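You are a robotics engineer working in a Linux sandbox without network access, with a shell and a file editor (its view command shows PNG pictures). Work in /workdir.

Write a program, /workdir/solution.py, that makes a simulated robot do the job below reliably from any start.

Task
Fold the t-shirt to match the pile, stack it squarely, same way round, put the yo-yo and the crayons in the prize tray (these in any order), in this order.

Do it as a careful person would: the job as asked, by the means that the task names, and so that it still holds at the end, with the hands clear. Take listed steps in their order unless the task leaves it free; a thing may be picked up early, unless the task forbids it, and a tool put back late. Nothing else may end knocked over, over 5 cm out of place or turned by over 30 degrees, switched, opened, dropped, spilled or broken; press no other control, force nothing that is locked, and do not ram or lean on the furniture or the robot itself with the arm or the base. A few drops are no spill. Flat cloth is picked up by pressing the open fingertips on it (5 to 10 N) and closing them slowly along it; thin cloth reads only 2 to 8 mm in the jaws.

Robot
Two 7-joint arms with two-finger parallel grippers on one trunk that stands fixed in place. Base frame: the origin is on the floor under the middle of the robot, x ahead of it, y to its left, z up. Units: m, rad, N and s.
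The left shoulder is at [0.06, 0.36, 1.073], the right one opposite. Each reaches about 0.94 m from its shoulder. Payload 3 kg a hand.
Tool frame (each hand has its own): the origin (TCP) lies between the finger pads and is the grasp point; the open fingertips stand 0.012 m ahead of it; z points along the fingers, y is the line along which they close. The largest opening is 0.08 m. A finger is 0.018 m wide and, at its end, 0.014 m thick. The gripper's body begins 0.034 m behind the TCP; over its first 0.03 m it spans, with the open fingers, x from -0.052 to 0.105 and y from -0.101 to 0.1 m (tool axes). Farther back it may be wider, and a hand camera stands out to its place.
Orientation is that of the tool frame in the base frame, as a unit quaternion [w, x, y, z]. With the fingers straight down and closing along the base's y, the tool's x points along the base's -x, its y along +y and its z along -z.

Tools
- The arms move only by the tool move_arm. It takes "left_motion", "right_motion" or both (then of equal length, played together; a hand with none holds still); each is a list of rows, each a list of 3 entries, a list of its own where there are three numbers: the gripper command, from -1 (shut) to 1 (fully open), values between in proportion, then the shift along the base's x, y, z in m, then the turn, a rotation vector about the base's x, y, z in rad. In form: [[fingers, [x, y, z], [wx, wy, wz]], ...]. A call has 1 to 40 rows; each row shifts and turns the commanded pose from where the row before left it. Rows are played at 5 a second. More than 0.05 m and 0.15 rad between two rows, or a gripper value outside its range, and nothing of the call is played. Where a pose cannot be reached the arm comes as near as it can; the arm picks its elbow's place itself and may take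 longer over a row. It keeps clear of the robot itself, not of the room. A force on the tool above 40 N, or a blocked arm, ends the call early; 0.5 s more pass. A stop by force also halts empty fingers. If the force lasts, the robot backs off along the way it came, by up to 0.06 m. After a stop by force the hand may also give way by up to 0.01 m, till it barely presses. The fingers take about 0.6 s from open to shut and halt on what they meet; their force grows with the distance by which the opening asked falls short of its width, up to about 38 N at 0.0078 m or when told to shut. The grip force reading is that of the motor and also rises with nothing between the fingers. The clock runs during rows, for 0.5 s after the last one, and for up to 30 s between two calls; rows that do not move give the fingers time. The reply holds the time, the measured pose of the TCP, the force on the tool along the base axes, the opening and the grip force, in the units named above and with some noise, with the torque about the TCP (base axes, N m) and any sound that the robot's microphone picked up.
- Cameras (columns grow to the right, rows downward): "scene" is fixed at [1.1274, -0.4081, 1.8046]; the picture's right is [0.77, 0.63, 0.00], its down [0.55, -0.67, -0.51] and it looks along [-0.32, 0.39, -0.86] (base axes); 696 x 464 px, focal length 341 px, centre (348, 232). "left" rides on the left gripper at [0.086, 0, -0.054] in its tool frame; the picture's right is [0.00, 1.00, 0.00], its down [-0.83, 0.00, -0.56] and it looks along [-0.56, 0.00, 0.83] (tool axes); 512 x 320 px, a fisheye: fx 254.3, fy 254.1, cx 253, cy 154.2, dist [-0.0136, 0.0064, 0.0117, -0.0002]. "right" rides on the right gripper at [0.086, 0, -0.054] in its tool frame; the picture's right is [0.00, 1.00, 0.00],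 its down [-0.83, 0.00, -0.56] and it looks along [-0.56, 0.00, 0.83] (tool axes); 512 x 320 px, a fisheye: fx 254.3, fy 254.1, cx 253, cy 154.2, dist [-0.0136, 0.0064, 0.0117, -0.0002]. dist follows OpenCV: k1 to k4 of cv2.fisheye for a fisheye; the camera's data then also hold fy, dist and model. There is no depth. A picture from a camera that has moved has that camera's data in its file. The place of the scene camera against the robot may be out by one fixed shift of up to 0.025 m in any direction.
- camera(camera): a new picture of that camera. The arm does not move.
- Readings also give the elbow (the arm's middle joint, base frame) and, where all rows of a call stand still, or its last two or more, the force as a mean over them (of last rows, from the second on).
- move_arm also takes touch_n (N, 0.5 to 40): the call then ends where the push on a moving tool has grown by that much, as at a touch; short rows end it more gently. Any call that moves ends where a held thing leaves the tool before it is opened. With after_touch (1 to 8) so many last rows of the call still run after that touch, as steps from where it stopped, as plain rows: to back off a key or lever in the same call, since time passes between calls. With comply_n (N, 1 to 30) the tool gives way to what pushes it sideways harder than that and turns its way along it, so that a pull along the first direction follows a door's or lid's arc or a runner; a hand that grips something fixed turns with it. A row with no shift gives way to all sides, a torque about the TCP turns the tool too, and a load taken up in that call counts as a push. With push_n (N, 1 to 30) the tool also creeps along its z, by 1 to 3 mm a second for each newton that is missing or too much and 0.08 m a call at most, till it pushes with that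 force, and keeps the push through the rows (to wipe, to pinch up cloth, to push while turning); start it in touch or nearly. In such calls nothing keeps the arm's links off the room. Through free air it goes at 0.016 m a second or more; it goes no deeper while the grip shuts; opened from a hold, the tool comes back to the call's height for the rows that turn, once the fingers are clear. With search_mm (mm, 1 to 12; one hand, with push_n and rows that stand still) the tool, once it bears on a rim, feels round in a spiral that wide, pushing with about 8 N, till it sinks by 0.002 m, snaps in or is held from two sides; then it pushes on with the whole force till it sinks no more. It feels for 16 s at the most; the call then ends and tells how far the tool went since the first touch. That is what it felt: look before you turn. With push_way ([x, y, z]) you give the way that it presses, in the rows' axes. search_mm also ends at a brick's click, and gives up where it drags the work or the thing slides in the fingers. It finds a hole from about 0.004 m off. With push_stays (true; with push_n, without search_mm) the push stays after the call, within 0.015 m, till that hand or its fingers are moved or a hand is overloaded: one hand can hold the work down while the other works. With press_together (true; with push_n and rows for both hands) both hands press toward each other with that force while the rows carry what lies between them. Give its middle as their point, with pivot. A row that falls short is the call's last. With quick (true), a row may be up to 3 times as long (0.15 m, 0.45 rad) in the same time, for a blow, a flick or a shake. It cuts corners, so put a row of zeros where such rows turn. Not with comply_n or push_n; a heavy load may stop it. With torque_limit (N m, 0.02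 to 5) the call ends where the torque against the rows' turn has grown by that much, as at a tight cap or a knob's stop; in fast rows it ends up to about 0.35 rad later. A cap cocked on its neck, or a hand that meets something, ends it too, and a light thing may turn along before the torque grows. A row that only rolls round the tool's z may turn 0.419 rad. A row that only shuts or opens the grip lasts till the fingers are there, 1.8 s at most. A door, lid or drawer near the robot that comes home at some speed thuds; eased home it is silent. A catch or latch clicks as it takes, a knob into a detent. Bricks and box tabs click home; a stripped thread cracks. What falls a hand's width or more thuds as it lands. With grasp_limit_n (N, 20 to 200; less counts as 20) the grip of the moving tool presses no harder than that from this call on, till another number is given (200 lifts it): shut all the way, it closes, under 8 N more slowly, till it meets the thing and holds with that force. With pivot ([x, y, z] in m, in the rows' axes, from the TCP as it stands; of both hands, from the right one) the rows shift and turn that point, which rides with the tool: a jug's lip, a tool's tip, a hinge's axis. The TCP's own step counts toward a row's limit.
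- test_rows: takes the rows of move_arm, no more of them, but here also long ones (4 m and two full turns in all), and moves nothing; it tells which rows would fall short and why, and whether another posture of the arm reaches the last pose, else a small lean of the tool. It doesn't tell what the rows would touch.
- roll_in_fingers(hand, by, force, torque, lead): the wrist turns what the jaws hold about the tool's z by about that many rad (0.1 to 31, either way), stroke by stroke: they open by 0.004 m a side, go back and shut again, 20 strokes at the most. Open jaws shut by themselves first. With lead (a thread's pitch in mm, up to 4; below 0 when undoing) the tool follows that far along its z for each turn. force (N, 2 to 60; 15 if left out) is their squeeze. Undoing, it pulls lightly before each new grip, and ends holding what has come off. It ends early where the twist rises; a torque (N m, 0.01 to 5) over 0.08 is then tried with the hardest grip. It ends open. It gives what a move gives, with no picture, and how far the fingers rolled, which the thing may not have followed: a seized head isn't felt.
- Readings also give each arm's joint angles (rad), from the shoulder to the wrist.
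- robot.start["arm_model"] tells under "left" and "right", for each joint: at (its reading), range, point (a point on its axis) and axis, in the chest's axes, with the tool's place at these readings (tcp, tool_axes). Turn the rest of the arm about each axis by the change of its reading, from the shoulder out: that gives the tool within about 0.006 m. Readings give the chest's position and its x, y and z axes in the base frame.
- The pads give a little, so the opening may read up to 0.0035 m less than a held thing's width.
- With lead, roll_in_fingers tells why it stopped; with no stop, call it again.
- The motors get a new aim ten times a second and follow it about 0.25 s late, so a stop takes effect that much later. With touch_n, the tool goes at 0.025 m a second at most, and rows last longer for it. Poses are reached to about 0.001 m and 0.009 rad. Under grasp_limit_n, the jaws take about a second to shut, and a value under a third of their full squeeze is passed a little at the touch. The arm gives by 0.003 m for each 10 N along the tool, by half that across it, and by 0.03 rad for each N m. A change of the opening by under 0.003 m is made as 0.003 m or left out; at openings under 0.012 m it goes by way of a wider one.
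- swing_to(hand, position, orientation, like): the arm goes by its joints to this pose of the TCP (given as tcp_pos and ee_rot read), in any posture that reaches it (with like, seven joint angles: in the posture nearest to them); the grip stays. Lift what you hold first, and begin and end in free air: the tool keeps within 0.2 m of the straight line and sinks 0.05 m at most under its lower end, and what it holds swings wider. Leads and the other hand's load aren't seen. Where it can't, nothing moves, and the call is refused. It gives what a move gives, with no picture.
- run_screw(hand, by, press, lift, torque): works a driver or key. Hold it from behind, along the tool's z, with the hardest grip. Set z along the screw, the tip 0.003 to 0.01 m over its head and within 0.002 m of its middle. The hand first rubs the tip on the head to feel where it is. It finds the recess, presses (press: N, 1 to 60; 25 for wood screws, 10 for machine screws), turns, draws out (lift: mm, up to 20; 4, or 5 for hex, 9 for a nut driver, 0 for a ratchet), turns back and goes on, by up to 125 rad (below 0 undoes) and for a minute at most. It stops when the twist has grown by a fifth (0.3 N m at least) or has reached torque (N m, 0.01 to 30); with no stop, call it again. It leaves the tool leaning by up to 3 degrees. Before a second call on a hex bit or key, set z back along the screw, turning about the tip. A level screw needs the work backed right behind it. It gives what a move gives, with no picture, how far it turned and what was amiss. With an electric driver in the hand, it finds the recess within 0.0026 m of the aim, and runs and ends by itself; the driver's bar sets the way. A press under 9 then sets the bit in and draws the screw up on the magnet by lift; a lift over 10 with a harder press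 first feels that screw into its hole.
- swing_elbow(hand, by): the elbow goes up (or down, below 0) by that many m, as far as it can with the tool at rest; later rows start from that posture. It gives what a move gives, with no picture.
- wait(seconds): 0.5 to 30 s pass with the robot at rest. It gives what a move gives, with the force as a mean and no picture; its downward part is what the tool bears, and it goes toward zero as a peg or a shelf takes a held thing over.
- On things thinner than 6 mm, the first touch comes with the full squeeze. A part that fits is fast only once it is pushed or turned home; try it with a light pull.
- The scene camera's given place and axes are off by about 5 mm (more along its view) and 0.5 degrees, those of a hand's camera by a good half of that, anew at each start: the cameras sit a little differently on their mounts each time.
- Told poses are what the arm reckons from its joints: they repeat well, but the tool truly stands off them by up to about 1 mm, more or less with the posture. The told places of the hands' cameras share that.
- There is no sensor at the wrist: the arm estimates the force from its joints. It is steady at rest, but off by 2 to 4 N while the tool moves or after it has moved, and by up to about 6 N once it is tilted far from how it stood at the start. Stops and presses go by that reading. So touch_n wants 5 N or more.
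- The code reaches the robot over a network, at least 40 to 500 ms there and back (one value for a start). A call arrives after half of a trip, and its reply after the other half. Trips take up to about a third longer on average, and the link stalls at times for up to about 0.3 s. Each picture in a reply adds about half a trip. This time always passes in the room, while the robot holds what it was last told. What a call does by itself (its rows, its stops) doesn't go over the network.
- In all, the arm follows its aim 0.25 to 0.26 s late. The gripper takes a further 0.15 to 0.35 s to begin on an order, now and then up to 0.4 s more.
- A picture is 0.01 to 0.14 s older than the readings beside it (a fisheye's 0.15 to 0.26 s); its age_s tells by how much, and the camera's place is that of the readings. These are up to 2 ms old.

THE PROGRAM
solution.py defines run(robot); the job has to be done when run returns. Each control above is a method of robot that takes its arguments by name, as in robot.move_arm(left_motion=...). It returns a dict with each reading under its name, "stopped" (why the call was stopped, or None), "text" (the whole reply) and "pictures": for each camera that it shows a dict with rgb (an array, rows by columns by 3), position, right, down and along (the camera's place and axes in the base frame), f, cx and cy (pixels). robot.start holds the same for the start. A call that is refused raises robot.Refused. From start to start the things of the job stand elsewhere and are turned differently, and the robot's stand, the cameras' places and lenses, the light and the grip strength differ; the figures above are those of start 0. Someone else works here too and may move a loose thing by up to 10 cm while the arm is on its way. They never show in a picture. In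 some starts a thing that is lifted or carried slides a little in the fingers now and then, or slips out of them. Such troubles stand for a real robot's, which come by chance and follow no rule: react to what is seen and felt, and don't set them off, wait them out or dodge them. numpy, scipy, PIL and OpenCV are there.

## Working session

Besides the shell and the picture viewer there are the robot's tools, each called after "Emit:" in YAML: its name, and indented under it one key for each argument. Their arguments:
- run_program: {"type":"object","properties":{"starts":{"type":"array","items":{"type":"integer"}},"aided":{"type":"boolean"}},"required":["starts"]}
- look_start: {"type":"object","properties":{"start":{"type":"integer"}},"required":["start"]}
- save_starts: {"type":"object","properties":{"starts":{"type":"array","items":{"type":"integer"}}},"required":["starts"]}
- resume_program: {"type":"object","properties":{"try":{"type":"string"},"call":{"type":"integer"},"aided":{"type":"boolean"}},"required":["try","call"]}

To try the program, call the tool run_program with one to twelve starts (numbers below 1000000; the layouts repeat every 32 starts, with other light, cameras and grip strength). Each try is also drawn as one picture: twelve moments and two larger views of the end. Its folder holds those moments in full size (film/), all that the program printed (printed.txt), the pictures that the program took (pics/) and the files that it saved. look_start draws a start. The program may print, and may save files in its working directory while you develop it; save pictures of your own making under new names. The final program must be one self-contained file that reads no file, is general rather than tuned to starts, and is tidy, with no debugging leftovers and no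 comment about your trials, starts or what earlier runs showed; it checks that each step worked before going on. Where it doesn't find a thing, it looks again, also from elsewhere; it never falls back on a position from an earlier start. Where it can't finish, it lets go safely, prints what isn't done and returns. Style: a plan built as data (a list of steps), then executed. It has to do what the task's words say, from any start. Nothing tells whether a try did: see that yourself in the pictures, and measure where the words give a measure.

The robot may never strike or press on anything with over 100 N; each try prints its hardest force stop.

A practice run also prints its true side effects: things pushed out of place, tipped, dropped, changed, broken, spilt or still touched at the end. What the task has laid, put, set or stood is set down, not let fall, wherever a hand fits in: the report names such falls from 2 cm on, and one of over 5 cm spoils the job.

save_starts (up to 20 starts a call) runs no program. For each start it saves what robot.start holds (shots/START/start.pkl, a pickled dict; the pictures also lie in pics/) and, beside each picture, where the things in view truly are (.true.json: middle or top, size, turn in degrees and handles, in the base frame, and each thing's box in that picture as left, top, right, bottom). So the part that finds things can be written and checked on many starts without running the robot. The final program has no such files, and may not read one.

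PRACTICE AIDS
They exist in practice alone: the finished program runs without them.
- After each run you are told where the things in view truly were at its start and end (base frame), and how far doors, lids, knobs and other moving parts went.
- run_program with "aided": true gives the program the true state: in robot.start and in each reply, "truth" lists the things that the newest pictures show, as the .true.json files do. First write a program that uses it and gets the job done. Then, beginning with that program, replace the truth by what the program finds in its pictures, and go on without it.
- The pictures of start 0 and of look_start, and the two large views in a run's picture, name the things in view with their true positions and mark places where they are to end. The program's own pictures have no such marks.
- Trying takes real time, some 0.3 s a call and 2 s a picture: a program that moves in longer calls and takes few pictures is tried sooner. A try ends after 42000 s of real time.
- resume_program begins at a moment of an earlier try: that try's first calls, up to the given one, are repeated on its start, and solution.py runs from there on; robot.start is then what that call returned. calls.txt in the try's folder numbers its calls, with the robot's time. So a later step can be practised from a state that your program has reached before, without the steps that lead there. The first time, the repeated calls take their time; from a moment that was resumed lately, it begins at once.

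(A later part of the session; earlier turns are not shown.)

```bash
cd /workdir; cat src/a_head.py src/b_vision.py
```

```text
"""Fold a t-shirt like those on its pile, stack it there, then put the two toys in the prize tray."""
from dataclasses import dataclass
from itertools import product
import re
import os, pickle, sys, time  #dbg

import cv2
import numpy as np
from scipy import ndimage
from scipy.spatial import cKDTree
from scipy.spatial.transform import Rotation
LOG = open('log.txt', 'w') if os.path.basename(os.path.dirname(os.getcwd())) == 'runs' else None  #dbg
DBG = os.environ.get('DBG')  #dbg
def log(*a): print(*a, file=LOG or sys.stdout, flush=True)  #dbg
np.set_printoptions(precision=3, suppress=True, linewidth=200)  #dbg


class Trouble(Exception):
    """A step did not go as it should."""


# ---------------------------------------------------------------- plane geometry

def unit(v):
    return np.asarray(v, float) / (np.linalg.norm(v, axis=-1, keepdims=True) + 1e-12)


def length(v):
    return np.linalg.norm(v, axis=-1)


def bearing(v):
    return np.arctan2(v[..., 1], v[..., 0])


def way(angle):
    return np.stack([np.cos(angle), np.sin(angle)], -1)


def wrap(angle, period=2 * np.pi):
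    return (angle + period / 2) % period - period / 2


def turned(points, angle):
    return np.asarray(points) @ way(np.array([angle, angle + np.pi / 2]))


def at_height(xy, z):
    xy = np.asarray(xy, float)[..., :2]
    return np.concatenate([xy, np.full_like(xy[..., :1], z)], -1)


def along_edges(corners, step):
    """Evenly spaced points round a polygon."""
    pairs = zip(corners, np.roll(corners, -1, 0))
    return np.vstack([np.linspace(p, q, max(1, round(length(q - p) / step)), endpoint=False) for p, q in pairs])


def covering(corners, step=0.05):
    """Points round a polygon and across its inside."""
    rim = along_edges(corners, step)
    return np.vstack([rim, (rim[::2] + rim.mean(0)) / 2, rim.mean(0)])


def edge_directions(outline, reach=2):
    return unit(np.roll(outline, -reach, 0) - np.roll(outline, reach, 0))


@dataclass
class Box:
    """A rectangle on the table; size[0] is measured along its angle."""
    centre: np.ndarray
    size: np.ndarray
    angle: float

    @classmethod
    def around(cls, points, angle=None):
        """The tightest box round the points: at the given angle, else with its long side first."""
        if angle is None:
            _, size, degrees = cv2.minAreaRect(np.float32(points * 1000))
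            angle = np.radians(degrees + 90 * (size[1] > size[0]))
        local = turned(points, -angle)
        return cls(turned((local.min(0) + local.max(0)) / 2, angle), np.ptp(local, axis=0), angle)

    def facing(self, direction):
        """The same box, with its angle that of the side nearest to the direction."""
        quarters = round(float(wrap(direction - self.angle)) / (np.pi / 2))
        return Box(self.centre, np.roll(self.size, quarters), wrap(self.angle + quarters * np.pi / 2))

    def local(self, points):
        return turned(points - self.centre, -self.angle)

    def place(self, points):
        return self.centre + turned(points, self.angle)

    def corners(self, inset=0.0):
        return self.place(np.array([[1, 1], [-1, 1], [-1, -1], [1, -1]]) * (self.size / 2 - inset))

    def outside(self, points):
        """How far each point lies beyond the box's edges (below 0 inside)."""
        return (np.abs(self.local(points)) - self.size / 2).max(-1)


# ---------------------------------------------------------------- maps of the table, seen from above

CELL = 0.0025
ORIGIN = np.array([-0.2, -1.2])
GRID = ORIGIN + CELL * np.stack(np.meshgrid(np.arange(600), np.arange(960), indexing='ij'), -1)


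def sample(field, points):
    cells = np.clip(np.rint((np.asarray(points)[..., :2] - ORIGIN) / CELL), 0, np.array(field.shape) - 1).astype(int)
    return field[cells[..., 0], cells[..., 1]]


def depth(mask):
    """The distance to the mask's edge: above 0 inside, below 0 outside."""
    inner, outer = (cv2.distanceTransform(np.uint8(m), cv2.DIST_L2, 5) for m in (mask, ~mask))
    return CELL * np.clip(inner - outer, -1000, 1000)


def opened(mask, radius):
    return depth(depth(mask) > radius) >= -radius


def blobs(mask, least_area):
    """The mask's connected parts, largest first."""
    labels, _ = ndimage.label(mask)
    areas = np.bincount(labels.ravel())[1:] * CELL ** 2
    return [labels == i + 1 for i in np.argsort(-areas) if areas[i] >= least_area]


def hull(mask):
    corners = cv2.convexHull(cv2.findNonZero(np.uint8(mask)))
    return cv2.fillConvexPoly(np.zeros(mask.shape, np.uint8), corners, 1) > 0


def outline_of(mask):
    """Points 5 mm apart round a blob, counter-clockwise."""
    contours, _ = cv2.findContours(np.uint8(mask), cv2.RETR_EXTERNAL, cv2.CHAIN_APPROX_NONE)
    points = ORIGIN + CELL * max(contours, key=len)[:, 0, ::-1]
    points = ndimage.gaussian_filter1d(points, 1.0, axis=0, mode='wrap')
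    run = np.r_[0, np.cumsum(length(np.diff(points, axis=0)))]
    return np.stack([np.interp(np.arange(0, run[-1], 0.005), run, column) for column in points.T], -1)


class Picture:
    """A hand camera's picture, taken with open jaws, as two tints: how green and how warm each pixel is."""

    def __init__(self, shot):
        self.rgb = shot['rgb']  #dbg
        self.camera = {key: np.asarray(value, float) for key, value in shot.items()
                       if key in ('position', 'right', 'down', 'along', 'f', 'fy', 'cx', 'cy', 'dist')}
        self.position = self.camera['position']
        red, green, blue = cv2.split(np.log(cv2.GaussianBlur(np.float32(shot['rgb']), (0, 0), 0.8) + 4))
        tints = np.dstack([green - (red + blue) / 2, red - blue])
        rows, columns = np.indices(red.shape)
        across, down = np.abs(columns - shot['cx']) / shot['f'], (rows - shot['cy']) / shot['f']
        white_of_fingers = np.median(tints[(np.abs(across - 0.49) < 0.04) & (np.abs(down - 0.45) < 0.03)], 0)
        gripper = (down > 0.48) | ((down > 0.15) & (across > 0.28) & (across < 0.45 + down))
        vignette = np.hypot(across, down) > 1.0
        balanced = tints - np.clip(white_of_fingers, [-0.02, -0.15], [0.03, 0.15])
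        self.tints = np.float32(np.dstack([balanced, ~gripper & ~vignette]))

    def pixels(self, points):
        c = self.camera
        x, y, z = ((points - self.position) @ c[axis] for axis in ('right', 'down', 'along'))
        off_axis = np.hypot(x, y) + 1e-9
        angle = np.minimum(np.arctan2(off_axis, z), 1.5)
        scale = angle * np.polyval(np.r_[c['dist'][::-1], 1], angle ** 2) / off_axis
        return np.float32(c['cx'] + c['f'] * scale * x), np.float32(c['cy'] + c['fy'] * scale * y)

    def from_above(self, z, grid=GRID):
        """What the picture shows at each place of the grid, taking all of it to lie at height z."""
        green, warm, clear = cv2.split(cv2.remap(self.tints, *self.pixels(at_height(grid, z)), cv2.INTER_LINEAR))
        kinds = {'table': (green > 0.06) & (np.abs(warm) < 0.35),
                 'cloth': (warm > 0.65) & (green > -0.17),
                 'yo-yo': (warm > 0.6) & (green < -0.28),
                 'crayons': (warm < -0.4) & (green > -0.17),
                 'tray': (warm < 0.1) & (green < -0.17),
                 'seen': True}
        return {kind: mask & (clear > 0.99) for kind, mask in kinds.items()}


def height_where_views_agree(pictures, kind, heights, grid):
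    """The height of a flat thing: that at which two pictures put it in the same place."""
    def mismatch(z):
        a, b = (picture.from_above(z, grid) for picture in pictures)
        both = a['seen'] & b['seen']
        return (((a[kind] ^ b[kind]) & both).sum() + 1) / (((a[kind] | b[kind]) & both).sum() + 1)
    return min(heights, key=mismatch)


def lettering(blob, view):
    """The places of the white print inside a blob of cloth."""
    return GRID[(depth(blob) > 0.008) & view['seen'] & ~view['cloth'] & ~view['table'] & ~view['yo-yo']]


# ---------------------------------------------------------------- the shirt's pattern
# Its axes: x runs from the hem toward the collar, with the neck at 0; y is the distance from the middle line.

HALF_PATTERN = np.array([[-0.468, 0.170], [-0.193, 0.172], [-0.202, 0.212], [-0.118, 0.264],
                         [-0.044, 0.148], [-0.009, 0.066], [0.005, 0.058], [-0.008, 0.015]])
HEM, ARMPIT, CUFF, SLEEVE, SHOULDER_END, NECK_SIDE = HALF_PATTERN[:6]
PRINT_MIDDLE = np.array([-0.16, 0.0])
PATTERN = along_edges(np.vstack([HALF_PATTERN * [1, -1], HALF_PATTERN[::-1]]), 0.005)
PATTERN_EDGES = edge_directions(PATTERN)
EDGE_WEIGHT = 0.015


@dataclass
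class Corner:
    """A corner of an outline. Its sharpness runs from 0 (none) over 0.7 (square) to 1."""
    index: int
    place: np.ndarray
    pointing: np.ndarray
    sharpness: float

    @property
    def grip(self):
        return self.place - self.pointing * np.interp(self.sharpness, (0.75, 0.95), (0.02, 0.035))


def corners_of(outline, trusted):
    pointing = (unit(outline - np.roll(outline, 7, 0)) + unit(outline - np.roll(outline, -7, 0))) / 2
    sharpness = (pointing * turned(edge_directions(outline, 7), -np.pi / 2)).sum(1)
    peaks = (sharpness == ndimage.maximum_filter1d(sharpness, 9, mode='wrap')) & (sharpness > 0.1) & trusted
    return [Corner(i, outline[i], unit(pointing[i]), sharpness[i]) for i in np.flatnonzero(peaks)]


class Shirt:
    """The shirt as it lies: its outline, and the flat pattern laid over it where the two agree best."""

    def __init__(self, blob, view, hidden):
        self.blob, self.middle = blob, GRID[blob].mean(0)
        self.outline = outline_of(blob)
        self.true_edge = sample(depth(hidden), self.outline) < -0.008
        self.points, self.edges = self.outline[self.true_edge], edge_directions(self.outline)[self.true_edge]
        self.tree = cKDTree(np.hstack([self.points, EDGE_WEIGHT * self.edges]))
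        self.corners, self.letters = corners_of(self.outline, self.true_edge), lettering(blob, view)
        self.face_up = len(self.letters) * CELL ** 2 > 0.0008
        self.neck, self.angle = max((self.refined(*guess) for guess in self.guesses()), key=lambda fit: self.merit(*fit))
        self.gaps = self.matches(self.neck, self.angle)[0]
        self.recognised = self.merit(self.neck, self.angle) > 0.55

    def guesses(self):
        """Each pair of parallel bits of outline and pattern votes for a place of the neck."""
        found = []
        for angle in np.radians(np.arange(0, 360, 5)):
            seen, own = np.nonzero(self.edges @ turned(PATTERN_EDGES, angle).T > 0.98)
            necks = self.points[seen] - turned(PATTERN, angle)[own] - self.middle
            votes = ndimage.gaussian_filter(np.histogram2d(*necks.T, 100, [[-0.5, 0.5]] * 2)[0], 1.0)
            best = np.array(np.unravel_index(votes.argmax(), votes.shape))
            found.append((votes.max(), self.middle + best * 0.01 - 0.495, angle))
        return [guess[1:] for guess in sorted(found, key=lambda guess: -guess[0])[:24]]

    def matches(self, neck, angle):
        return self.tree.query(np.hstack([neck + turned(PATTERN, angle), EDGE_WEIGHT * turned(PATTERN_EDGES, angle)]))

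    def refined(self, neck, angle):
        for tolerance in (0.025, 0.02, 0.015, 0.015, 0.012, 0.012):
            gaps, nearest = self.matches(neck, angle)
            arms, normals = turned(PATTERN, angle), turned(PATTERN_EDGES, angle + np.pi / 2)
            weights = np.exp(-(gaps / tolerance) ** 2 / 2)
            errors = ((self.points[nearest] - neck - arms) * normals).sum(1)
            slopes = np.c_[normals, (turned(arms, np.pi / 2) * normals).sum(1)]
            step = np.linalg.solve(slopes.T * weights @ slopes + np.diag([1, 1, 0.05]), slopes.T @ (weights * errors))
            neck, angle = neck + step[:2], angle + step[2]
        return neck, wrap(angle)

    def merit(self, neck, angle):
        """The length of outline that agrees, less what speaks against this fit."""
        agreed = np.exp(-(self.matches(neck, angle)[0] / 0.009) ** 2 / 2).sum()
        polygon = np.float32(PATTERN[::3])
        astray = sum(cv2.pointPolygonTest(polygon, p.tolist(), True) < -0.025 for p in turned(self.points - neck, -angle))
        misprint = length(neck + turned(PRINT_MIDDLE, angle) - self.letters.mean(0)) if self.face_up else 0
        return 0.005 * (agreed - 0.5 * astray) - 3 * max(0, misprint - 0.04)

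    def place(self, points):
        return self.neck + turned(points, self.angle)

    def flatness(self, point, reach=0.06):
        """The share of the pattern's edge round that point which the outline shows."""
        return np.mean(self.gaps[length(PATTERN - point) < reach] < 0.02)

    def corner_at(self, point, within):
        """The outline's corner that best stands for that corner of the pattern, if there is one."""
        near = [c for c in self.corners if c.sharpness > 0.4 and length(c.place - self.place(point)) < within]
        return min(near, key=lambda c: length(c.place - self.place(point)) - 0.05 * c.sharpness, default=None)

    def spot(self, point):
        """Where a point of the pattern lies, going by the outline next to it."""
        near, neck = length(PATTERN - point) < 0.07, self.neck
        for _ in range(4):
            gaps, nearest = self.matches(neck, self.angle)
            normals, weights = turned(PATTERN_EDGES, self.angle + np.pi / 2), near * np.exp(-(gaps / 0.025) ** 2)
            errors = ((self.points[nearest] - neck - turned(PATTERN, self.angle)) * normals).sum(1)
            neck = neck + np.linalg.solve(normals.T * weights @ normals + 3 * np.eye(2), normals.T @ (weights * errors))
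        return neck + turned(point, self.angle)
```

```bash
cd /workdir; cat src/c_arms.py src/d_table.py
```

```text
# ---------------------------------------------------------------- the arms
# A pose is [x, y, z, yaw, lean x, lean y]. At yaw 0 the jaws close along y and the camera is on the robot's side;
# the lean is how far, and which way, the fingers point away from straight down.

SIDE = {'left': 1, 'right': -1}
OTHER = {'left': 'right', 'right': 'left'}
SHOULDER = {hand: np.array([0.06, 0.36 * side, 1.073]) for hand, side in SIDE.items()}
WRIST_BACK, WRIST_ASIDE = 0.207, 0.088
EASY_STRETCH, SAFE_STRETCH = (0.26, 0.695), (0.24, 0.715)
UPRIGHT_REACH, LEANING_REACH, RAISED_REACH = (0.31, 0.78), (0.22, 0.85), (0.2, 0.88)
NEAR_HAND_REACH, FAR_HAND_REACH = (0.33, 0.85), (0.25, 0.77)
YAW_MIDDLE, YAW_PLAY = -0.785, 2.65
FINGERTIP, WIDE_OPEN = 0.012, 0.08
CAMERA_PLACE, CAMERA_SIGHT = np.array([0.086, 0, -0.054]), unit([-0.36, 0, 0.93])
HAND_BALLS = np.array([[0, 0.065, -0.065], [0, -0.065, -0.065], [0.07, 0, -0.065], [0, 0, -0.14], [0, 0, -0.25]])
BALL_RADII = np.array([0.07, 0.07, 0.07, 0.09, 0.17])
ROW_TIME = 0.2
LOOKOUT = {hand: np.array([0.52, 0.36 * side, 1.33, 0, -0.42, 0]) for hand, side in SIDE.items()}
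ASIDE = {hand: np.array([0.42, 0.58 * side, 1.25, 0, -0.2, 0]) for hand, side in SIDE.items()}


def tool_axes(pose):
    turn = Rotation.from_rotvec([pose[5], -pose[4], 0]) * Rotation.from_rotvec([0, 0, pose[3]])
    return turn.as_matrix() * [-1, 1, -1]


def overstretch(hand, position, leans, limits=EASY_STRETCH):
    """How much too near to the shoulder, or too far from it, the wrist would be."""
    tilt = length(leans)[..., None]
    fingers = np.concatenate([leans * np.sinc(tilt / np.pi), -np.cos(tilt)], -1)
    arm = position - WRIST_BACK * fingers - SHOULDER[hand]
    stretch = np.hypot((arm * fingers).sum(-1), length(np.cross(arm, fingers)) - WRIST_ASIDE)
    return np.maximum(np.maximum(limits[0] - stretch, stretch - limits[1]), 0)


def pose_at(hand, position, yaw, lean=(0, 0), level=False, limits=EASY_STRETCH):
    """A pose with as little added lean as the reach asks for. A level one keeps both fingertips equally high."""
    position = np.asarray(position, float)
    direction = way(yaw) if level else unit((position - SHOULDER[hand])[:2])
    added = np.linspace(-1.2, 1.2, 241)
    leans = lean + added[:, None] * direction
    allowed = (length(leans) <= max(0.8, length(lean))) & ((leans @ direction <= 0.43) | (not level))
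    cost = overstretch(hand, position, leans, limits) + 1e-3 * np.abs(added) + ~allowed
    return np.r_[position, yaw, leans[cost.argmin()]]


def reach_to_spare(hand, points, reach=LEANING_REACH):
    radius = length(np.asarray(points)[..., :2] - SHOULDER[hand][:2])
    return np.minimum(radius - reach[0], reach[1] - radius)


def middle_yaw(hand, position):
    return bearing(position[..., :2] - SHOULDER[hand][:2]) + SIDE[hand] * YAW_MIDDLE


def yaws_for(hand, position, closing):
    """The yaws within the wrist's range at which the jaws close along the given line."""
    middle = middle_yaw(hand, position)
    offsets = wrap(bearing(closing) + np.array([np.pi, -np.pi]) / 2 - middle)
    return middle + offsets[np.abs(offsets) < YAW_PLAY]


def hand_balls(path):
    """The room that a hand and its wrist want at each pose, as the middles of some balls."""
    return np.array([pose[:3] + HAND_BALLS @ tool_axes(pose).T for pose in path])


def crowding(one, other):
    return np.max(BALL_RADII + BALL_RADII[:, None] - length(one[:, None] - other[:, :, None]), initial=0)


def viewing_pose(hand, target, height):
    """The hand's camera looks at the target from that height: from straight above, or as nearly as the arm reaches."""
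    for share in np.arange(0, 0.7, 0.02):
        eye = target + at_height(share * (SHOULDER[hand] - target), height)
        lean = np.array([np.arctan2(target[0] - eye[0], height) + np.arcsin(CAMERA_SIGHT[0]), 0])
        position = eye - tool_axes(np.r_[eye, 0, lean]) @ CAMERA_PLACE
        if not overstretch(hand, position, lean, (0, EASY_STRETCH[1])):
            break
    return pose_at(hand, position, 0, lean)


def shifted(hand, pose, by):
    return pose_at(hand, pose[:3] + by, pose[3], pose[4:])


class Arms:
    def __init__(self, robot):
        self.robot, self.reading = robot, robot.start
        self.gap = {hand: self.width(hand) for hand in SIDE}
        self.gap = {h: 0. if robot.start[h + '_grasp_force'] > 3 else self.gap[h] for h in SIDE}; self.calls = self.shots = 0; self.t0 = time.time(); self.truth = {}  #dbg

    def width(self, hand):
        return self.reading[hand + '_gripper_width']

    def pose(self, hand):
        position = np.array(self.reading[hand + '_tcp_pos'])
        axes = Rotation.from_quat(np.roll(self.reading[hand + '_ee_rot'], -1)).as_matrix()
        lean = axes[:2, 2] / np.sinc(np.arccos(np.clip(-axes[2, 2], -1, 1)) / np.pi)
        yaw = bearing(-Rotation.from_rotvec([-lean[1], lean[0], 0]).apply(axes[:, 0]))
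        middle = middle_yaw(hand, position)
        return np.r_[position, middle + wrap(yaw - middle), lean]

    def rows(self, hand, poses):
        axes = [tool_axes(pose) for pose in poses]
        fingers = float(np.clip(2 * self.gap[hand] / WIDE_OPEN - 1, -1, 1))
        return [[fingers, (poses[i + 1] - poses[i])[:3].tolist(),
                 Rotation.from_matrix(axes[i + 1] @ axes[i].T).as_rotvec().tolist()] for i in range(len(poses) - 1)]

    def play(self, rows, **options):
        """Returns why the rows were cut short, if they were."""
        for first in range(0, max(map(len, rows.values())), 40):
            motions = {hand + '_motion': own[first:first + 40] for hand, own in rows.items()}
            self.reading = self.robot.move_arm(**motions, **options)
            d = self.reading; self.calls += 1; log('%3d %-10s t=%.1f r=%.0f' % (self.calls, sys._getframe(2).f_code.co_name[:10], d['clock'], time.time() - self.t0), *['%s %s F%s w%.1f g%.0f' % (h[0], self.pose(h), d[h + '_contact_force'], d[h + '_gripper_width'] * 1e3, d[h + '_grasp_force']) for h in rows], (d['stopped'] or '')[:70], [l[:260] for l in d['text'].split('\n') if 'reach' in l or 'sound' in l or 'thud' in l] or '')  #dbg
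            if self.reading['stopped'] or 'out of reach' in self.reading['text']:
                return self.reading['stopped'] or 'out of reach'
        return None

    def move(self, paths, speed=0.22, ease=1, **options):
        """The hands go together through their poses. Ease is the number of rows over which the speed changes."""
        paths = {hand: np.atleast_2d(path) for hand, path in paths.items()}
        count = max(map(len, paths.values()))
        stops = np.stack([np.vstack([self.pose(hand), path] + [path[-1]] * (count - len(path)))
                          for hand, path in paths.items()], 1)
        track = [stops[:1]] * ease
        for start, end in zip(stops, stops[1:]):
            step = end - start
            seconds = max(length(step[:, :3]).max() / speed, length(step[:, 3:] * [1, 1.2, 1.2]).max() / 0.65, ROW_TIME)
            track.append(np.linspace(start, end, int(np.ceil(seconds / ROW_TIME)) + 1)[1:])
        track = np.concatenate(track + [stops[-1:]] * (ease - 1))
        track = np.array([track[i:i + ease].mean(0) for i in range(len(track) - ease + 1)])
        track = np.array([[pose_at(hand, pose[:3], pose[3], pose[4:], limits=SAFE_STRETCH)
                           for hand, pose in zip(paths, poses)] for poses in track])
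        parts = np.ceil(length(np.diff(track, axis=0)[..., 3:] * [1, 1.2, 1.2]).max(1) / 0.135 + 1e-9).astype(int)
        track = np.concatenate([track[:1]] + [np.linspace(*ends, n + 1)[1:] for *ends, n in zip(track, track[1:], parts)])
        stopped = self.play({hand: self.rows(hand, track[:, i]) for i, hand in enumerate(paths)}, **options)
        if 'touch_n' not in options and any(length((self.pose(h) - path[-1])[:3]) > 0.015 for h, path in paths.items()):
            raise Trouble(f'a move ended early ({stopped})')
        return stopped

    def shortfall(self, paths):
        """By how much the arms would miss these poses, going there from where they are. An idle one goes aside."""
        motions, count = {}, max(map(len, paths.values()))
        for hand in SIDE:
            path = paths.get(hand, [ASIDE[hand]] * count)
            approach = np.linspace(self.pose(hand), shifted(hand, path[0], [0, 0, 0.12]), 7)
            approach[1:] = [pose_at(hand, pose[:3], pose[3], pose[4:]) for pose in approach[1:]]
            motions[hand + '_motion'] = self.rows(hand, [*approach, *path])
        misses = re.findall(r'short by (\S+) m and (\S+) rad', (text := self.robot.test_rows(**motions)['text']))
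        self.calls += 1; log('%3d test' % self.calls, [p[0][3:] for p in paths.values()], text[:170].replace('\n', '|'))  #dbg
        return max((float(metres) + 0.1 * float(angle) for metres, angle in misses), default=float('short' in text))

    def jaws(self, hands, gap, **options):
        self.gap.update(dict.fromkeys(hands, gap))
        self.play({hand: self.rows(hand, [self.pose(hand)] * 2) for hand in hands}, **options)

    def touch_down(self, hand, distance, force=6):
        return self.move({hand: self.pose(hand) - [0, 0, distance, 0, 0, 0]}, speed=0.008, touch_n=force)

    def travel(self, goals, safe_z):
        """Through free air: up to the safe height, across, and down."""
        def clear(hand, pose):
            return shifted(hand, pose, [0, 0, max(0, safe_z - pose[2])])
        self.move({hand: [clear(hand, self.pose(hand)), clear(hand, goal), goal] for hand, goal in goals.items()}, ease=2)

    def picture(self, hand):
        if self.width(hand) < WIDE_OPEN - 0.003:
            self.jaws([hand], WIDE_OPEN)
        reply = self.robot.camera(camera=hand)
        self.calls += 1; self.shots += 1; p = reply['pictures'][hand]; name = 'p%03d_%s' % (self.shots, hand); pickle.dump(dict(p, truth=reply.get('truth')), open(name + '.pkl', 'wb')); cv2.imwrite(name + '.png', p['rgb'][..., ::-1]); log('%3d' % self.calls, name, *[{k: v for k, v in t.items() if k not in ('name', 'box', 'corners')} for t in reply.get('truth') or [] if t['name'] == 'orange t-shirt'])  #dbg
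        return Picture(reply['pictures'][hand])


# ---------------------------------------------------------------- what is on the table

TOYS = ('crayons', 'yo-yo')
HEIGHT = {'yo-yo': 0.032, 'crayons': 0.02, 'tray': 0.03}
LEAST_AREA = {'yo-yo': 0.0012, 'crayons': 0.0015, 'tray': 0.01, 'cloth': 0.012}


def things_in(view, kind, region):
    """The blobs of one kind within a region, with their prints and highlights filled in."""
    mask = view[kind] & region
    if kind != 'cloth':
        mask = ~opened(~mask, 0.015)
    return blobs(opened(ndimage.binary_fill_holes(mask), 1.5 * CELL), LEAST_AREA[kind])


def wholly_seen(blob, view):
    return view['seen'][depth(blob) > -0.008].all()


def gripper_skin(gap):
    """Points on the fingers and on the gripper's body, in the tool's axes."""
    fingers = product((-0.011, 0.011), np.outer((1, -1), (gap / 2, gap / 2 + 0.016)).ravel(), (FINGERTIP,))
    body = product(np.linspace(-0.052, 0.105, 12), np.linspace(-0.1, 0.1, 11), (-0.034, -0.1))
    return np.array([*fingers, *body])


class Table:
    """The table top and the things on it, from pictures taken high above it."""

    def __init__(self, pictures, z):
        self.z = z
        views = [picture.from_above(z) for picture in pictures]
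        bare = np.any([part for view in views for part in blobs(opened(view['table'], 0.01), 0.1)[:1]], 0)
        if not np.any(bare):
            raise Trouble('no table in sight')
        self.top = hull(bare)
        self.things = {}
        for picture in pictures:
            self.note(picture, picture.from_above(z + 0.02))
        known = np.any([view[kind] for view in views for kind in LEAST_AREA], 0)
        unknown = self.top & ~bare & ~known & np.any([view['seen'] for view in views], 0)
        self.fixtures = np.any([np.zeros_like(bare), *blobs(opened(unknown, 0.025), 0.015)], 0)
        self.from_edge, self.from_fixtures = depth(self.top), -depth(self.fixtures)
        self.pile_height = 0.06

    def note(self, picture, view):
        """Keeps, for each thing, the sighting from most nearly above it."""
        found = {kind: blob for kind in HEIGHT for blob in things_in(view, kind, self.top)[:1]}
        for blob in things_in(view, 'cloth', self.top)[:2]:
            square = blob.sum() * CELL ** 2 > 0.85 * Box.around(GRID[blob]).size.prod()
            found['pile' if square else 'shirt'] = blob
        for name, blob in found.items():
            box = Box.around(GRID[blob])
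            box.slant = length(box.centre - picture.position[:2]) + (not wholly_seen(blob, view))
            if name not in self.things or box.slant < self.things[name].slant:
                self.things[name] = box

    def room(self, points, ignore=()):
        """How far each point is from the table's edge and from the things on it."""
        gaps = [box.outside(points) - 0.02 * (name == 'pile') for name, box in self.things.items() if name != 'shirt' and name not in ignore]
        return np.min([sample(self.from_edge, points), sample(self.from_fixtures, points), *gaps], 0)

    def relief(self, points, ignore=()):
        """How high things stand at each point."""
        heights = [np.clip(2 * (0.01 - sample(self.from_fixtures, points)), 0, 0.35)]
        for name, height in {**HEIGHT, 'pile': self.pile_height}.items():
            if name in self.things and name not in ignore:
                beyond = self.things[name].outside(points[..., :2])
                heights.append(height * ((beyond < 0.003) & ((beyond > -0.008) | (name != 'tray'))))
        return np.max(heights, 0)

    def clash(self, pose, gap, ignore=(), shifts=np.zeros(3)):
        """How deep the gripper would stand in things, at the pose or at each shift from it."""
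        skin = gripper_skin(gap) @ tool_axes(pose).T + pose[:3] + shifts[..., None, :]
        heights = self.relief(skin, ignore)
        return np.max((self.z + heights - skin[..., 2]) * (heights > 0), -1, initial=0)

    def best_site(self, cloth, holds, angles, near, ignore=()):
        """Where a piece of work fits: the cloth's points on free table, each hold (hand, point, reach) within reach.

        Returns the misfit, and the place and angle of the work's axes. The angles come in order of preference."""
        origins = GRID[::6, ::6][self.from_edge[::6, ::6] > -0.1]
        sites = []
        for angle in angles:
            cramped = np.maximum(0.025 - self.room(origins[:, None] + turned(cloth, angle), ignore), 0)
            misfit = cramped.max(1) + 60 * cramped.max(1) ** 2 + 3 * cramped.mean(1)
            misfit += 0.02 * length(origins + turned(cloth.mean(0), angle) - near) + 0.02 * abs(angle - angles[0])
            for hand, point, reach in holds:
                places = origins + turned(point, angle)
                spare = reach_to_spare(hand, places, reach)
                misfit += 5 * np.maximum(0.01 - spare, 0) + 0.15 * np.maximum(0.07 - spare, 0)
                misfit += 2 * np.maximum(0.08 - sample(self.from_fixtures, places), 0) * (reach != RAISED_REACH)
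            sites.append((misfit.min(), origins[misfit.argmin()], angle))
        return min(sites, key=lambda site: site[0])


def angles_about(angle, play, step=0.15):
    return angle + np.array(sorted(np.arange(-round(play / step), round(play / step) + 1) * step, key=abs))
```

```bash
cd /workdir; cat src/e_work.py src/f_fold.py
```

```text
# ---------------------------------------------------------------- looking and handling

PINCH_GAP, PINCH_FORCE = 0.035, 25
HELD_WIDTH, LAYER = 0.0008, 0.0011
SWING_ROWS = 6
# A lift, per waypoint: its share of the way across and of the way up.
LIFT = np.array([[0, 0], [0.02, 0.25], [0.2, 0.65], [0.45, 0.9], [0.7, 1.0]])
# A lay keeps the hanging cloth slanting, so that its lower edge trails. Per waypoint: the way still to go and the
# height, each as a share of the hanging length plus a distance.
LAY = np.array([[1.0, 0.035, 1.0, 0.03], [0.74, 0.012, 0.87, 0.012], [0.37, 0.012, 0.58, 0.012],
                [0.09, 0.012, 0.24, 0.014], [0.0, 0.006, 0.0, 0.045], [0.0, 0.0, 0.0, 0.022]])


@dataclass
class Grip:
    """The line along which a hand's jaws close, and its route from there as rows of [x, y, height, turn]."""
    closing: np.ndarray
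    route: np.ndarray


def pinch_height(layers):
    return FINGERTIP + (layers - 1) * LAYER


def fingertip_drop(pose):
    """How far the lowest edge of the fingertips is below the tool's centre."""
    tilt = length(pose[4:])
    return FINGERTIP * np.cos(tilt) + 0.007 * np.sin(tilt)


def lay_routes(places, goals, hanging, direction, turn=None, layers=2, base=0.0):
    """Routes that lift the cloth till it hangs free and lay it out in the given direction, trailing behind the hands."""
    places, goals = np.array(places), np.array(goals)
    if turn is None:
        turn = wrap(bearing(goals[0] - goals[1]) - bearing(places[0] - places[1]))
    lays = np.array([[np.r_[goal - direction * back, base + up, turn] for back, up in LAY[:, ::2] * hang + LAY[:, 1::2]]
                     for goal, hang in zip(goals, hanging)])
    before, after, low = places.mean(0), lays[:, 0, :2].mean(0), pinch_height(layers)

    def lifted(place, top, across, up):
        offset = (1 - across) * (place - before) + across * turned(top[:2] - after, -turn)
        return np.r_[before + across * (after - before) + turned(offset, across * turn), low + up * (top[2] - low), across * turn]
    return [np.array([*(lifted(place, lay[0], *shares) for shares in LIFT), *lay]) for place, lay in zip(places, lays)]


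class Worker:
    def __init__(self, robot):
        self.arms, self.table = Arms(robot), None

    # ---- looking

    def look(self, target, distance, hand=None):
        """A picture from above the target. Unless a hand is named, the nearer one looks and the other makes room."""
        target = at_height(target, self.table.z)
        goals = {}
        if hand is None:
            hand = 'left' if target[1] > 0 else 'right'
            goals[OTHER[hand]] = ASIDE[OTHER[hand]]
        goals[hand] = viewing_pose(hand, target, distance)
        self.arms.gap[hand] = WIDE_OPEN
        self.arms.travel(goals, self.table.z + 0.14)
        return self.arms.picture(hand)

    def survey(self):
        self.arms.travel(LOOKOUT, 1.15)
        pictures = [self.arms.picture(hand) for hand in SIDE]
        z = height_where_views_agree(pictures, 'table', np.arange(0.55, 0.95, 0.005), GRID[::4, ::4])
        self.table = Table(pictures, z)
        extent = Box.around(GRID[self.table.top]).facing(0)
        for ahead, aside in ((0.1, 0.22), (-0.15, 0.3), (0.25, 0.1)):
            for side in SIDE.values():
                pictures.append(self.look(extent.place(extent.size * [ahead, aside * side]), 0.6))
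            self.table = Table(pictures, z)
            missing = {'shirt', 'pile', *HEIGHT} - set(self.table.things)
            log('survey', z, self.table.things)  #dbg
            if not missing:
                return
        raise Trouble('not found: ' + ', '.join(sorted(missing)))

    def feel_height(self, place, guess):
        """Touches down with shut fingers and returns the height of what they met."""
        hand = max(SIDE, key=lambda h: reach_to_spare(h, place, UPRIGHT_REACH))
        above = pose_at(hand, at_height(place, guess + FINGERTIP + 0.03), bearing(place - SHOULDER[hand][:2]), level=True)
        self.arms.travel({**ASIDE, hand: above}, guess + 0.14)
        if not self.arms.touch_down(hand, 0.1):
            raise Trouble('felt nothing to touch')
        pose = self.arms.pose(hand)
        self.arms.move({hand: above})
        return pose[2] - fingertip_drop(pose)

    def feel_table(self):
        places = GRID[::8, ::8].reshape(-1, 2)
        spare = np.max([reach_to_spare(hand, places, UPRIGHT_REACH) for hand in SIDE], 0)
        room = np.minimum(self.table.room(places), self.table.things['shirt'].outside(places))
        self.table.z = self.feel_height(places[np.minimum(spare, room).argmax()], self.table.z)
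        log('table z', self.table.z)  #dbg

    def shirt_in(self, picture):
        table = self.table
        view = picture.from_above(table.z + 0.004)
        eye = picture.position
        toward_eye = (eye[:2] - GRID) * table.pile_height / (eye[2] - table.z)
        pile = np.minimum(*(table.things['pile'].outside(places) for places in (GRID, GRID + toward_eye))) < 0.012
        region = (table.from_edge > -0.05) & ~pile
        found = things_in(view, 'cloth', region)
        if not found:
            return None
        shirt = Shirt(found[0], view, ~view['seen'] | ~region)
        table.things['shirt'] = Box.around(shirt.outline)
        draw(self, picture, shirt)  #dbg
        return shirt

    def see_shirt(self):
        target = self.table.things['shirt'].centre
        for _ in range(3):
            shirt = self.shirt_in(self.look(target, 0.6))
            if shirt and length(self.table.things['shirt'].centre - target) < (0.15 if shirt.true_edge.all() else 0.03):
                break
            target = self.table.things['shirt'].centre if shirt else GRID[self.table.top].mean(0)
        if not shirt:
            raise Trouble('the shirt is not in sight')
        return shirt

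    # ---- handling cloth

    def postures(self, hand, grip):
        """Each way in which a hand could follow its route, as (cost, poses, room taken)."""
        choices = [(abs(skew), yaw, tilt) for skew in angles_about(0, 1.5, 0.37) for tilt in (0, 0.4, -0.4)
                   for yaw in yaws_for(hand, grip.route[0], turned(grip.closing, skew))]
        low = [0, len(grip.route) - 1]
        if not self.arms.gap[hand]:
            choices, low = [(0, self.arms.pose(hand)[3], 0)], low[1:]
        for cost, yaw, tilt in choices:
            path = np.array([pose_at(hand, [x, y, self.table.z + z], yaw + turn, tilt * way(yaw + turn), i in low)
                             for i, (x, y, z, turn) in enumerate(grip.route)])
            twist = np.abs(path[:, 3] - middle_yaw(hand, path)).max()
            cost += 0.1 * twist + 20 * max(0, twist - YAW_PLAY) + 0.5 * length(path[0, 4:]) + 0.1 * abs(tilt)
            cost += 150 * overstretch(hand, path[:, :3], path[:, 4:]).max()
            DBG and log('     ', hand, round(yaw, 2), tilt, round(twist, 2), overstretch(hand, path[:, :3], path[:, 4:]).max(), [self.table.clash(pose, PINCH_GAP) for pose in path[[0, -1]]], cost)  #dbg
            path[0, 2] += fingertip_drop(path[0]) - FINGERTIP
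            yield cost + 100 * sum(self.table.clash(pose, PINCH_GAP) for pose in path[low]), path, hand_balls(path)

    def plan_paths(self, options, most_cost=2.5):
        """The poses for the best of the options (each a grip for one hand or both) that the arms can carry out."""
        plans = []
        for grips in options:
            for picks in product(*([p for p in self.postures(hand, grip) if p[0] < most_cost] for hand, grip in grips.items())):
                costs, paths, balls = zip(*picks)
                plans.append((sum(costs) + (12 * crowding(*balls) if len(picks) == 2 else 0), dict(zip(grips, paths))))
                plans[-1] += (costs,)  #dbg
        plans.sort(key=lambda plan: plan[0])
        log('   path cost', [(round(p[0], 2), *np.round(p[2], 2).tolist()) for p in plans[:1]]); plans = [p[:2] for p in plans]  #dbg
        for _, paths in plans[:30]:
            if self.arms.shortfall(paths) < 0.004:
                return paths
        raise Trouble('the cloth is out of reach')

    def pinch(self, paths, gap=PINCH_GAP):
        """The free hands press their open fingertips on the cloth where their paths begin, and shut them."""
        arms = self.arms
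        poses = {hand: path[0] for hand, path in paths.items() if arms.gap[hand]}
        arms.gap.update(dict.fromkeys(poses, gap))
        idle = {hand: pose for hand, pose in ASIDE.items() if hand not in paths}
        arms.travel({**idle, **{hand: shifted(hand, pose, [0, 0, 0.05]) for hand, pose in poses.items()}}, self.table.z + 0.14)
        arms.move(poses, speed=0.05, ease=2)
        arms.jaws(poses, 0, grasp_limit_n=PINCH_FORCE)
        self.check_held(poses)

    def check_held(self, hands):
        for hand in hands:
            if self.arms.width(hand) < HELD_WIDTH:
                raise Trouble(f'the {hand} hand holds no cloth')

    def let_go(self, hands, stroke=(0, 0)):
        """Opens the jaws a little and strokes the pinched pleat over as they leave."""
        self.arms.jaws(hands, max(map(self.arms.width, hands)) + 0.02)
        poses = {hand: self.arms.pose(hand) for hand in hands}
        self.arms.move({hand: [shifted(hand, pose, at_height(stroke, up)) for up in (0.006, 0.05)]
                        for hand, pose in poses.items()}, speed=0.12)

    def lift_and_lay(self, paths, taut=False):
        arms, top = self.arms, len(LIFT)
        arms.move({hand: path[1:top + 1] for hand, path in paths.items()}, ease=SWING_ROWS)
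        self.check_held(paths)
        if taut:
            stretch = self.pull_taut()
            paths = {hand: [shifted(hand, pose, stretch[hand]) for pose in path] for hand, path in paths.items()}
        snap(self)  #dbg
        arms.move({hand: path[top + 1:] for hand, path in paths.items()}, ease=SWING_ROWS - 1)
        self.check_held(paths)

    def pull_taut(self):
        """The hands draw apart till they feel the cloth between them. Returns the shifts that leave it just straight."""
        poses = {hand: self.arms.pose(hand) for hand in SIDE}
        outward = {hand: side * at_height(unit((poses['left'] - poses['right'])[:2]), 0) for hand, side in SIDE.items()}
        self.arms.move({hand: shifted(hand, poses[hand], 0.02 * outward[hand]) for hand in SIDE}, speed=0.01, touch_n=5)
        log('   taut', [round(length((self.arms.pose(h) - poses[h])[:3]), 4) for h in SIDE])  #dbg
        return {hand: (self.arms.pose(hand) - poses[hand])[:3] - self.ease_off * outward[hand] for hand in SIDE}


def snap(w):  #dbg
    p = w.arms.robot.camera(camera='scene')['pictures']['scene']; w.arms.calls += 1; w.arms.shots += 1; cv2.imwrite('s%03d.png' % w.arms.shots, p['rgb'][..., ::-1])  #dbg
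def draw(w, picture, shirt=None, marks=(), z=0.004, centre=None, size=(300, 240), tag=''):  #dbg
    im = cv2.remap(np.ascontiguousarray(picture.rgb[..., ::-1]), *picture.pixels(at_height(GRID, w.table.z + z)), cv2.INTER_LINEAR)  #dbg
    px = lambda p: tuple(np.rint((p - ORIGIN) / CELL).astype(int)[::-1].tolist())  #dbg
    if shirt:  #dbg
        centre = w.table.things['shirt'].centre; tag += ' %.2f' % shirt.merit(shirt.neck, shirt.angle)  #dbg
        for p, g in list(zip(shirt.place(PATTERN), shirt.gaps))[::2]: cv2.circle(im, px(p), 0, (255, 0, 0) if g < 0.018 else (0, 0, 255), -1)  #dbg
    for p in marks: cv2.circle(im, px(p), 0, (255, 255, 255), -1)  #dbg
    im = cv2.getRectSubPix(im, size, tuple(map(float, px(centre))))[::-1, ::-1].copy()  #dbg
    cv2.putText(im, tag, (2, size[1] - 4), 0, 0.4, (0, 255, 255), 1); cv2.imwrite('o%03d.png' % w.arms.shots, im)  #dbg
# ---------------------------------------------------------------- spreading and folding the shirt

INSET = 0.018


def shoulder_point(y):
    """The pattern's place just inside the shoulder seam at that distance from the middle line."""
    return np.array([np.interp(abs(y), *np.array([NECK_SIDE, SHOULDER_END]).T[::-1]) - INSET, y])


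class Folder(Worker):
    def table_axis(self):
        return Box.around(GRID[self.table.top]).facing(np.pi / 2).angle

    def draw_out(self, shirt):
        """Lifts the heap by a corner and lays it out long. The hand keeps hold; returns it and the way it went."""
        def promise(corner):
            """The shirt's own corners stick out far and are about square; those on the near side are seen best."""
            spare = min(0, max(reach_to_spare(hand, corner.grip) for hand in SIDE), self.table.room(corner.grip))
            offset = corner.place - shirt.middle
            return length(offset) - 0.1 * offset[0] - 0.15 * abs(corner.sharpness - 0.7) + 10 * spare
        corner = max(shirt.corners, key=promise)
        hand = 'right' if reach_to_spare('right', corner.grip) > min(0.02, reach_to_spare('left', corner.grip)) else 'left'
        hanging = length(SLEEVE - HEM * [1, -1]) - 0.01
        cloth = covering(np.array([[0, 0], [-0.3, 0.1], [-hanging, 0.08], [-hanging, -0.08], [-0.3, -0.1]]))
        holds = [(hand, [0, 0], LEANING_REACH), (hand, [-hanging - 0.035, 0], UPRIGHT_REACH),
                 (OTHER[hand], [0.08 - hanging, 0.08], UPRIGHT_REACH), (OTHER[hand], [0.08 - hanging, -0.08], UPRIGHT_REACH)]
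        heading = self.table_axis() + np.pi * (hand == 'right')
        misfit, goal, heading = self.table.best_site(cloth, holds, angles_about(heading, 0.6), shirt.middle)
        log('draw_out', hand, corner.grip, misfit, goal, heading)  #dbg
        twist = wrap(heading - bearing(corner.pointing)) + np.pi / 2
        route, = lay_routes([corner.grip], [goal], [hanging], way(heading), wrap(twist))
        paths = self.plan_paths([{hand: Grip(turned(corner.pointing, np.pi / 2), route[:-1])}])
        self.pinch(paths, 0.045)
        self.lift_and_lay(paths)
        return hand, way(heading)

    def plan_spread(self, places, closings, near, sleeve_hand):
        """Plans to lay the shirt out between a sleeve's tip and the opposite corner of the hem."""
        span, hanging, trail = places['left'] - places['right'], 0.37, SIDE[sleeve_hand]
        ends = {hand: np.array([0, side * (length(span) - 0.01) / 2]) for hand, side in SIDE.items()}
        cloth = covering(trail * np.array([[-0.02, 0.28], [-0.02, -0.28], [0.35, -0.1], [0.33, 0.03], [0.2, 0.22]]))
        holds = [(hand, end + [trail * back, 0], reach) for hand, end in ends.items()
                 for back, reach in ((0, LEANING_REACH), (hanging + 0.035, RAISED_REACH))]
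        misfit, origin, angle = self.table.best_site(cloth, holds, angles_about(self.table_axis() - np.pi / 2, 0.6), near)
        log('spread', length(span), misfit, origin, angle)  #dbg
        routes = lay_routes([places[hand] for hand in SIDE], origin + turned(list(ends.values()), angle), [hanging] * 2, -trail * way(angle))
        return {hand: Grip(closings[hand], route) for hand, route in zip(SIDE, routes)}

    def open_out(self, shirt):
        """Takes a corner and then the one that hangs lowest from it, and lays the shirt out between the two."""
        first, direction = self.draw_out(shirt)
        second, held = OTHER[first], self.arms.pose(first)[:2]
        shirt = self.shirt_in(self.look(held - 0.42 * direction, 0.45, second))
        if not shirt:
            raise Trouble('the shirt is not in sight')
        corner = max(shirt.corners, key=lambda c: length(c.place - held) + 0.15 * c.sharpness)
        closings = dict.fromkeys(SIDE, turned(corner.pointing, np.pi / 2))
        self.lay(self.plan_spread({first: held, second: corner.grip}, closings, shirt.middle, first))

    def lay_site(self, hands, points, near, for_folding, ignore=()):
        """Where to lay the shirt that the hands hold by two points of one side, the first at the shoulder.

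        They have to reach its other side as well, and for folding both have to reach both of its ends."""
        side = np.sign(points[0][1])
        cloth = covering(PATTERN[::9])
        cloth[:, 1] = side * np.minimum(side * cloth[:, 1], abs(points[1][1]))
        holds = []
        for hand, point, opposite in zip(hands, points, (SLEEVE, HEM) if for_folding else (NECK_SIDE, HEM - [0, 0.05])):
            holds += [(hand, point, UPRIGHT_REACH), (hand, opposite * [1, -side], LEANING_REACH),
                      (hand, [point[0], -side * (SLEEVE[1] + 0.035)], RAISED_REACH)]
        close_holds = [[hold for point in points for hold in ((hand, point, NEAR_HAND_REACH), (OTHER[hand], point * [1, -1], FAR_HAND_REACH))]
                       for hand in SIDE] if for_folding else [[]]
        angles = angles_about(self.table_axis() + np.pi * (hands[0] == 'right'), 0.6)
        return min((self.table.best_site(cloth, holds + more, angles, near, ignore) for more in close_holds), key=lambda site: site[0])

    def plan_lay(self, shirt, points, places, face_up):
        """Plans to take the shirt by two points of one side of its pattern and to lay it flat with the given face up."""
        points = np.array(points) * [1, 1 if face_up == shirt.face_up else -1]
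        side, hanging = np.sign(points[0, 1]), np.abs(points[:, 1]) + SLEEVE[1] - PINCH_GAP / 2
        points[1] = points[0] + unit(points[1] - points[0]) * length(places[1] - places[0])
        plans = []
        for hands in (('left', 'right'), ('right', 'left')):
            awkward = sum(10 * max(0, -reach_to_spare(hand, place)) for hand, place in zip(hands, places))
            awkward += 10 * max(0, SIDE[hands[0]] * (places[1] - places[0])[1] - 0.05)
            toward_robot = SIDE[hands[0]] == side
            if awkward < 0.5 and (face_up or toward_robot):
                misfit, neck, angle = self.lay_site(hands, points, shirt.middle, for_folding=not face_up)
                direction = turned([0, side], angle)
                routes = lay_routes(places, neck + turned(points, angle) - direction * PINCH_GAP / 2, hanging, direction)
                plans.append((misfit + awkward, {hand: Grip(way(shirt.angle + np.pi / 2), route) for hand, route in zip(hands, routes)}))
                log('plan_lay', hands, misfit, neck, wrap(angle), direction)  #dbg
        return min(plans, key=lambda plan: plan[0], default=(np.inf, None))

    def lay(self, grips):
        paths = self.plan_paths([grips])
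        middle_line = np.mean([grip.route[len(LIFT):, :2] for grip in grips.values()], 0)
        self.pinch(paths)
        self.lift_and_lay(paths, taut=True)
        self.let_go(paths, 0.02 * unit(middle_line[-1] - middle_line[0]))
        self.table.things['shirt'].centre = middle_line.mean(0)

    def plan_first_side(self, shirt, side):
        """Plans to pinch along a side's fold line and lay the shirt face down, so that this side falls onto its back."""
        points = [shoulder_point(side * self.half_width), np.array([HEM[0] + INSET, side * self.half_width])]
        corner = shirt.corner_at(HEM * [1, side], 0.08)
        if not (shirt.face_up and corner and 0.55 < corner.sharpness < 0.82 and shirt.flatness(points[0], 0.045) > 0.75
                and shirt.flatness(SLEEVE * [1, side], 0.1) > 0.4):
            return None
        steps = np.arange(round((HEM[1] - self.half_width) / 0.005) + 7)
        hem = shirt.outline[(corner.index + side * steps) % len(shirt.outline)]
        if abs(unit(hem[-1] - hem[2]) @ way(shirt.angle)) > 0.4:
            return None
        places = [shirt.spot(points[0]), hem[-7] + INSET * way(shirt.angle)]
        return self.plan_lay(shirt, points, places, False)

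    def plan_flat(self, shirt, side):
        """Plans to take a shoulder and the hem's corner below it and lay the shirt flat, face up."""
        points = [shoulder_point(side * self.half_width), (HEM + [0.015, -0.015]) * [1, side]]
        cloth = GRID[shirt.blob]
        away = length(cloth - shirt.place((HEM + [-0.03, 0.03]) * [1, side]))
        if away.min() > 0.14 or shirt.flatness(points[0], 0.045) < 0.5:
            return None
        places = [shirt.spot(points[0]), cloth[away < away.min() + 0.032].mean(0)]
        misfit, grips = self.plan_lay(shirt, points, places, True)
        return misfit + away.min() - 0.1 * shirt.flatness(SLEEVE * [1, side], 0.1), grips

    def plan_diagonal(self, shirt, side):
        """Plans to lay the shirt out between a sleeve's tip and the opposite corner of the hem."""
        corners = [shirt.corner_at(SLEEVE * [1, side], 0.07), shirt.corner_at(HEM * [1, -side], 0.06)]
        if not all(corners):
            return None
        sleeve_hand = 'left' if corners[0].place[1] > corners[1].place[1] else 'right'
        corners = dict(zip((sleeve_hand, OTHER[sleeve_hand]), corners))
        spare = min(reach_to_spare(hand, corner.grip) for hand, corner in corners.items())
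        return -spare, self.plan_spread({hand: c.grip for hand, c in corners.items()},
                                        {hand: turned(c.pointing, np.pi / 2) for hand, c in corners.items()}, shirt.middle, sleeve_hand)

    def fold_first_side(self):
        for _ in range(6):
            shirt = self.see_shirt()
            for planner in (self.plan_first_side, self.plan_flat, self.plan_diagonal) if shirt.recognised else ():
                plans = [plan for side in (1, -1) if (plan := planner(shirt, side)) and plan[0] < 0.6]
                if plans:
                    log('DO', planner.__name__)  #dbg
                    self.lay(min(plans, key=lambda plan: plan[0])[1])
                    if planner == self.plan_first_side:
                        return
                    break
            else:
                self.open_out(shirt)
        raise Trouble('the shirt would not lie flat')

    def fold_over(self, places, hinge, inward, layers, tugs=np.zeros((2, 2))):
        """Pinches the cloth at two places, tugs it straight and swings it over the line through the hinge."""
        def route(place, tug):
            radius = (hinge - place - tug) @ inward - PINCH_GAP / 2
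            angles = np.linspace(0, np.pi, 9)
            shares = (1 - np.cos(angles)) / 2
            arc = place + tug + np.outer(shares, inward) * (2 * radius + PINCH_GAP / 2 - 0.004)
            heights = pinch_height(layers) + 0.003 + (0.006 + 0.003 * layers) * shares + 0.6 * radius * np.sin(angles)
            return np.vstack([np.r_[place, pinch_height(layers), 0], np.c_[arc, heights, 0 * heights]])
        grips = [Grip(inward, route(place, tug)) for place, tug in zip(places, tugs)]
        paths = self.plan_paths([dict(zip(SIDE, grips)), dict(zip(SIDE, grips[::-1]))])
        self.pinch(paths)
        self.arms.move({hand: path[1:] for hand, path in paths.items()}, speed=0.16, ease=2)
        self.check_held(paths)
        self.let_go(paths, 0.02 * inward)

    def fold_second_side(self):
        shirt = self.see_shirt()
        side = max((1, -1), key=lambda s: shirt.flatness(SLEEVE * [1, s], 0.1) + shirt.flatness(HEM * [1, s]))
        outline = turned(shirt.outline - shirt.neck, -shirt.angle) * [1, side]
        slope, offset = np.polyfit(*outline[(outline[:, 1] < 0) & (np.abs(outline[:, 0] - HEM[0] / 2) < 0.17)].T, 1)
        hinge = shirt.place([0, side * (self.half_width + 0.6 * (offset + self.half_width))])
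        inward = turned(unit([slope, -side]), shirt.angle)
        inset = np.array([INSET, -0.014 * side])
        corner = shirt.corner_at(HEM * [1, side], 0.08)
        log('second side', side, slope, offset, corner, shirt.place(HEM * [1, side]), shirt.flatness(SLEEVE * [1, side], 0.1))  #dbg
        if shirt.face_up or not corner or shirt.flatness(SLEEVE * [1, side], 0.1) < 0.4:
            raise Trouble('the open side does not lie flat')
        places = [shirt.spot((SLEEVE + [-0.006, -0.026]) * [1, side]), corner.place + turned(inset, shirt.angle)]
        gathered = shirt.place(HEM * [1, side]) - corner.place
        self.fold_over(places, hinge, inward, 2, [0 * inward, 0.8 * gathered * (gathered @ inward < -0.008)])
        return shirt
```

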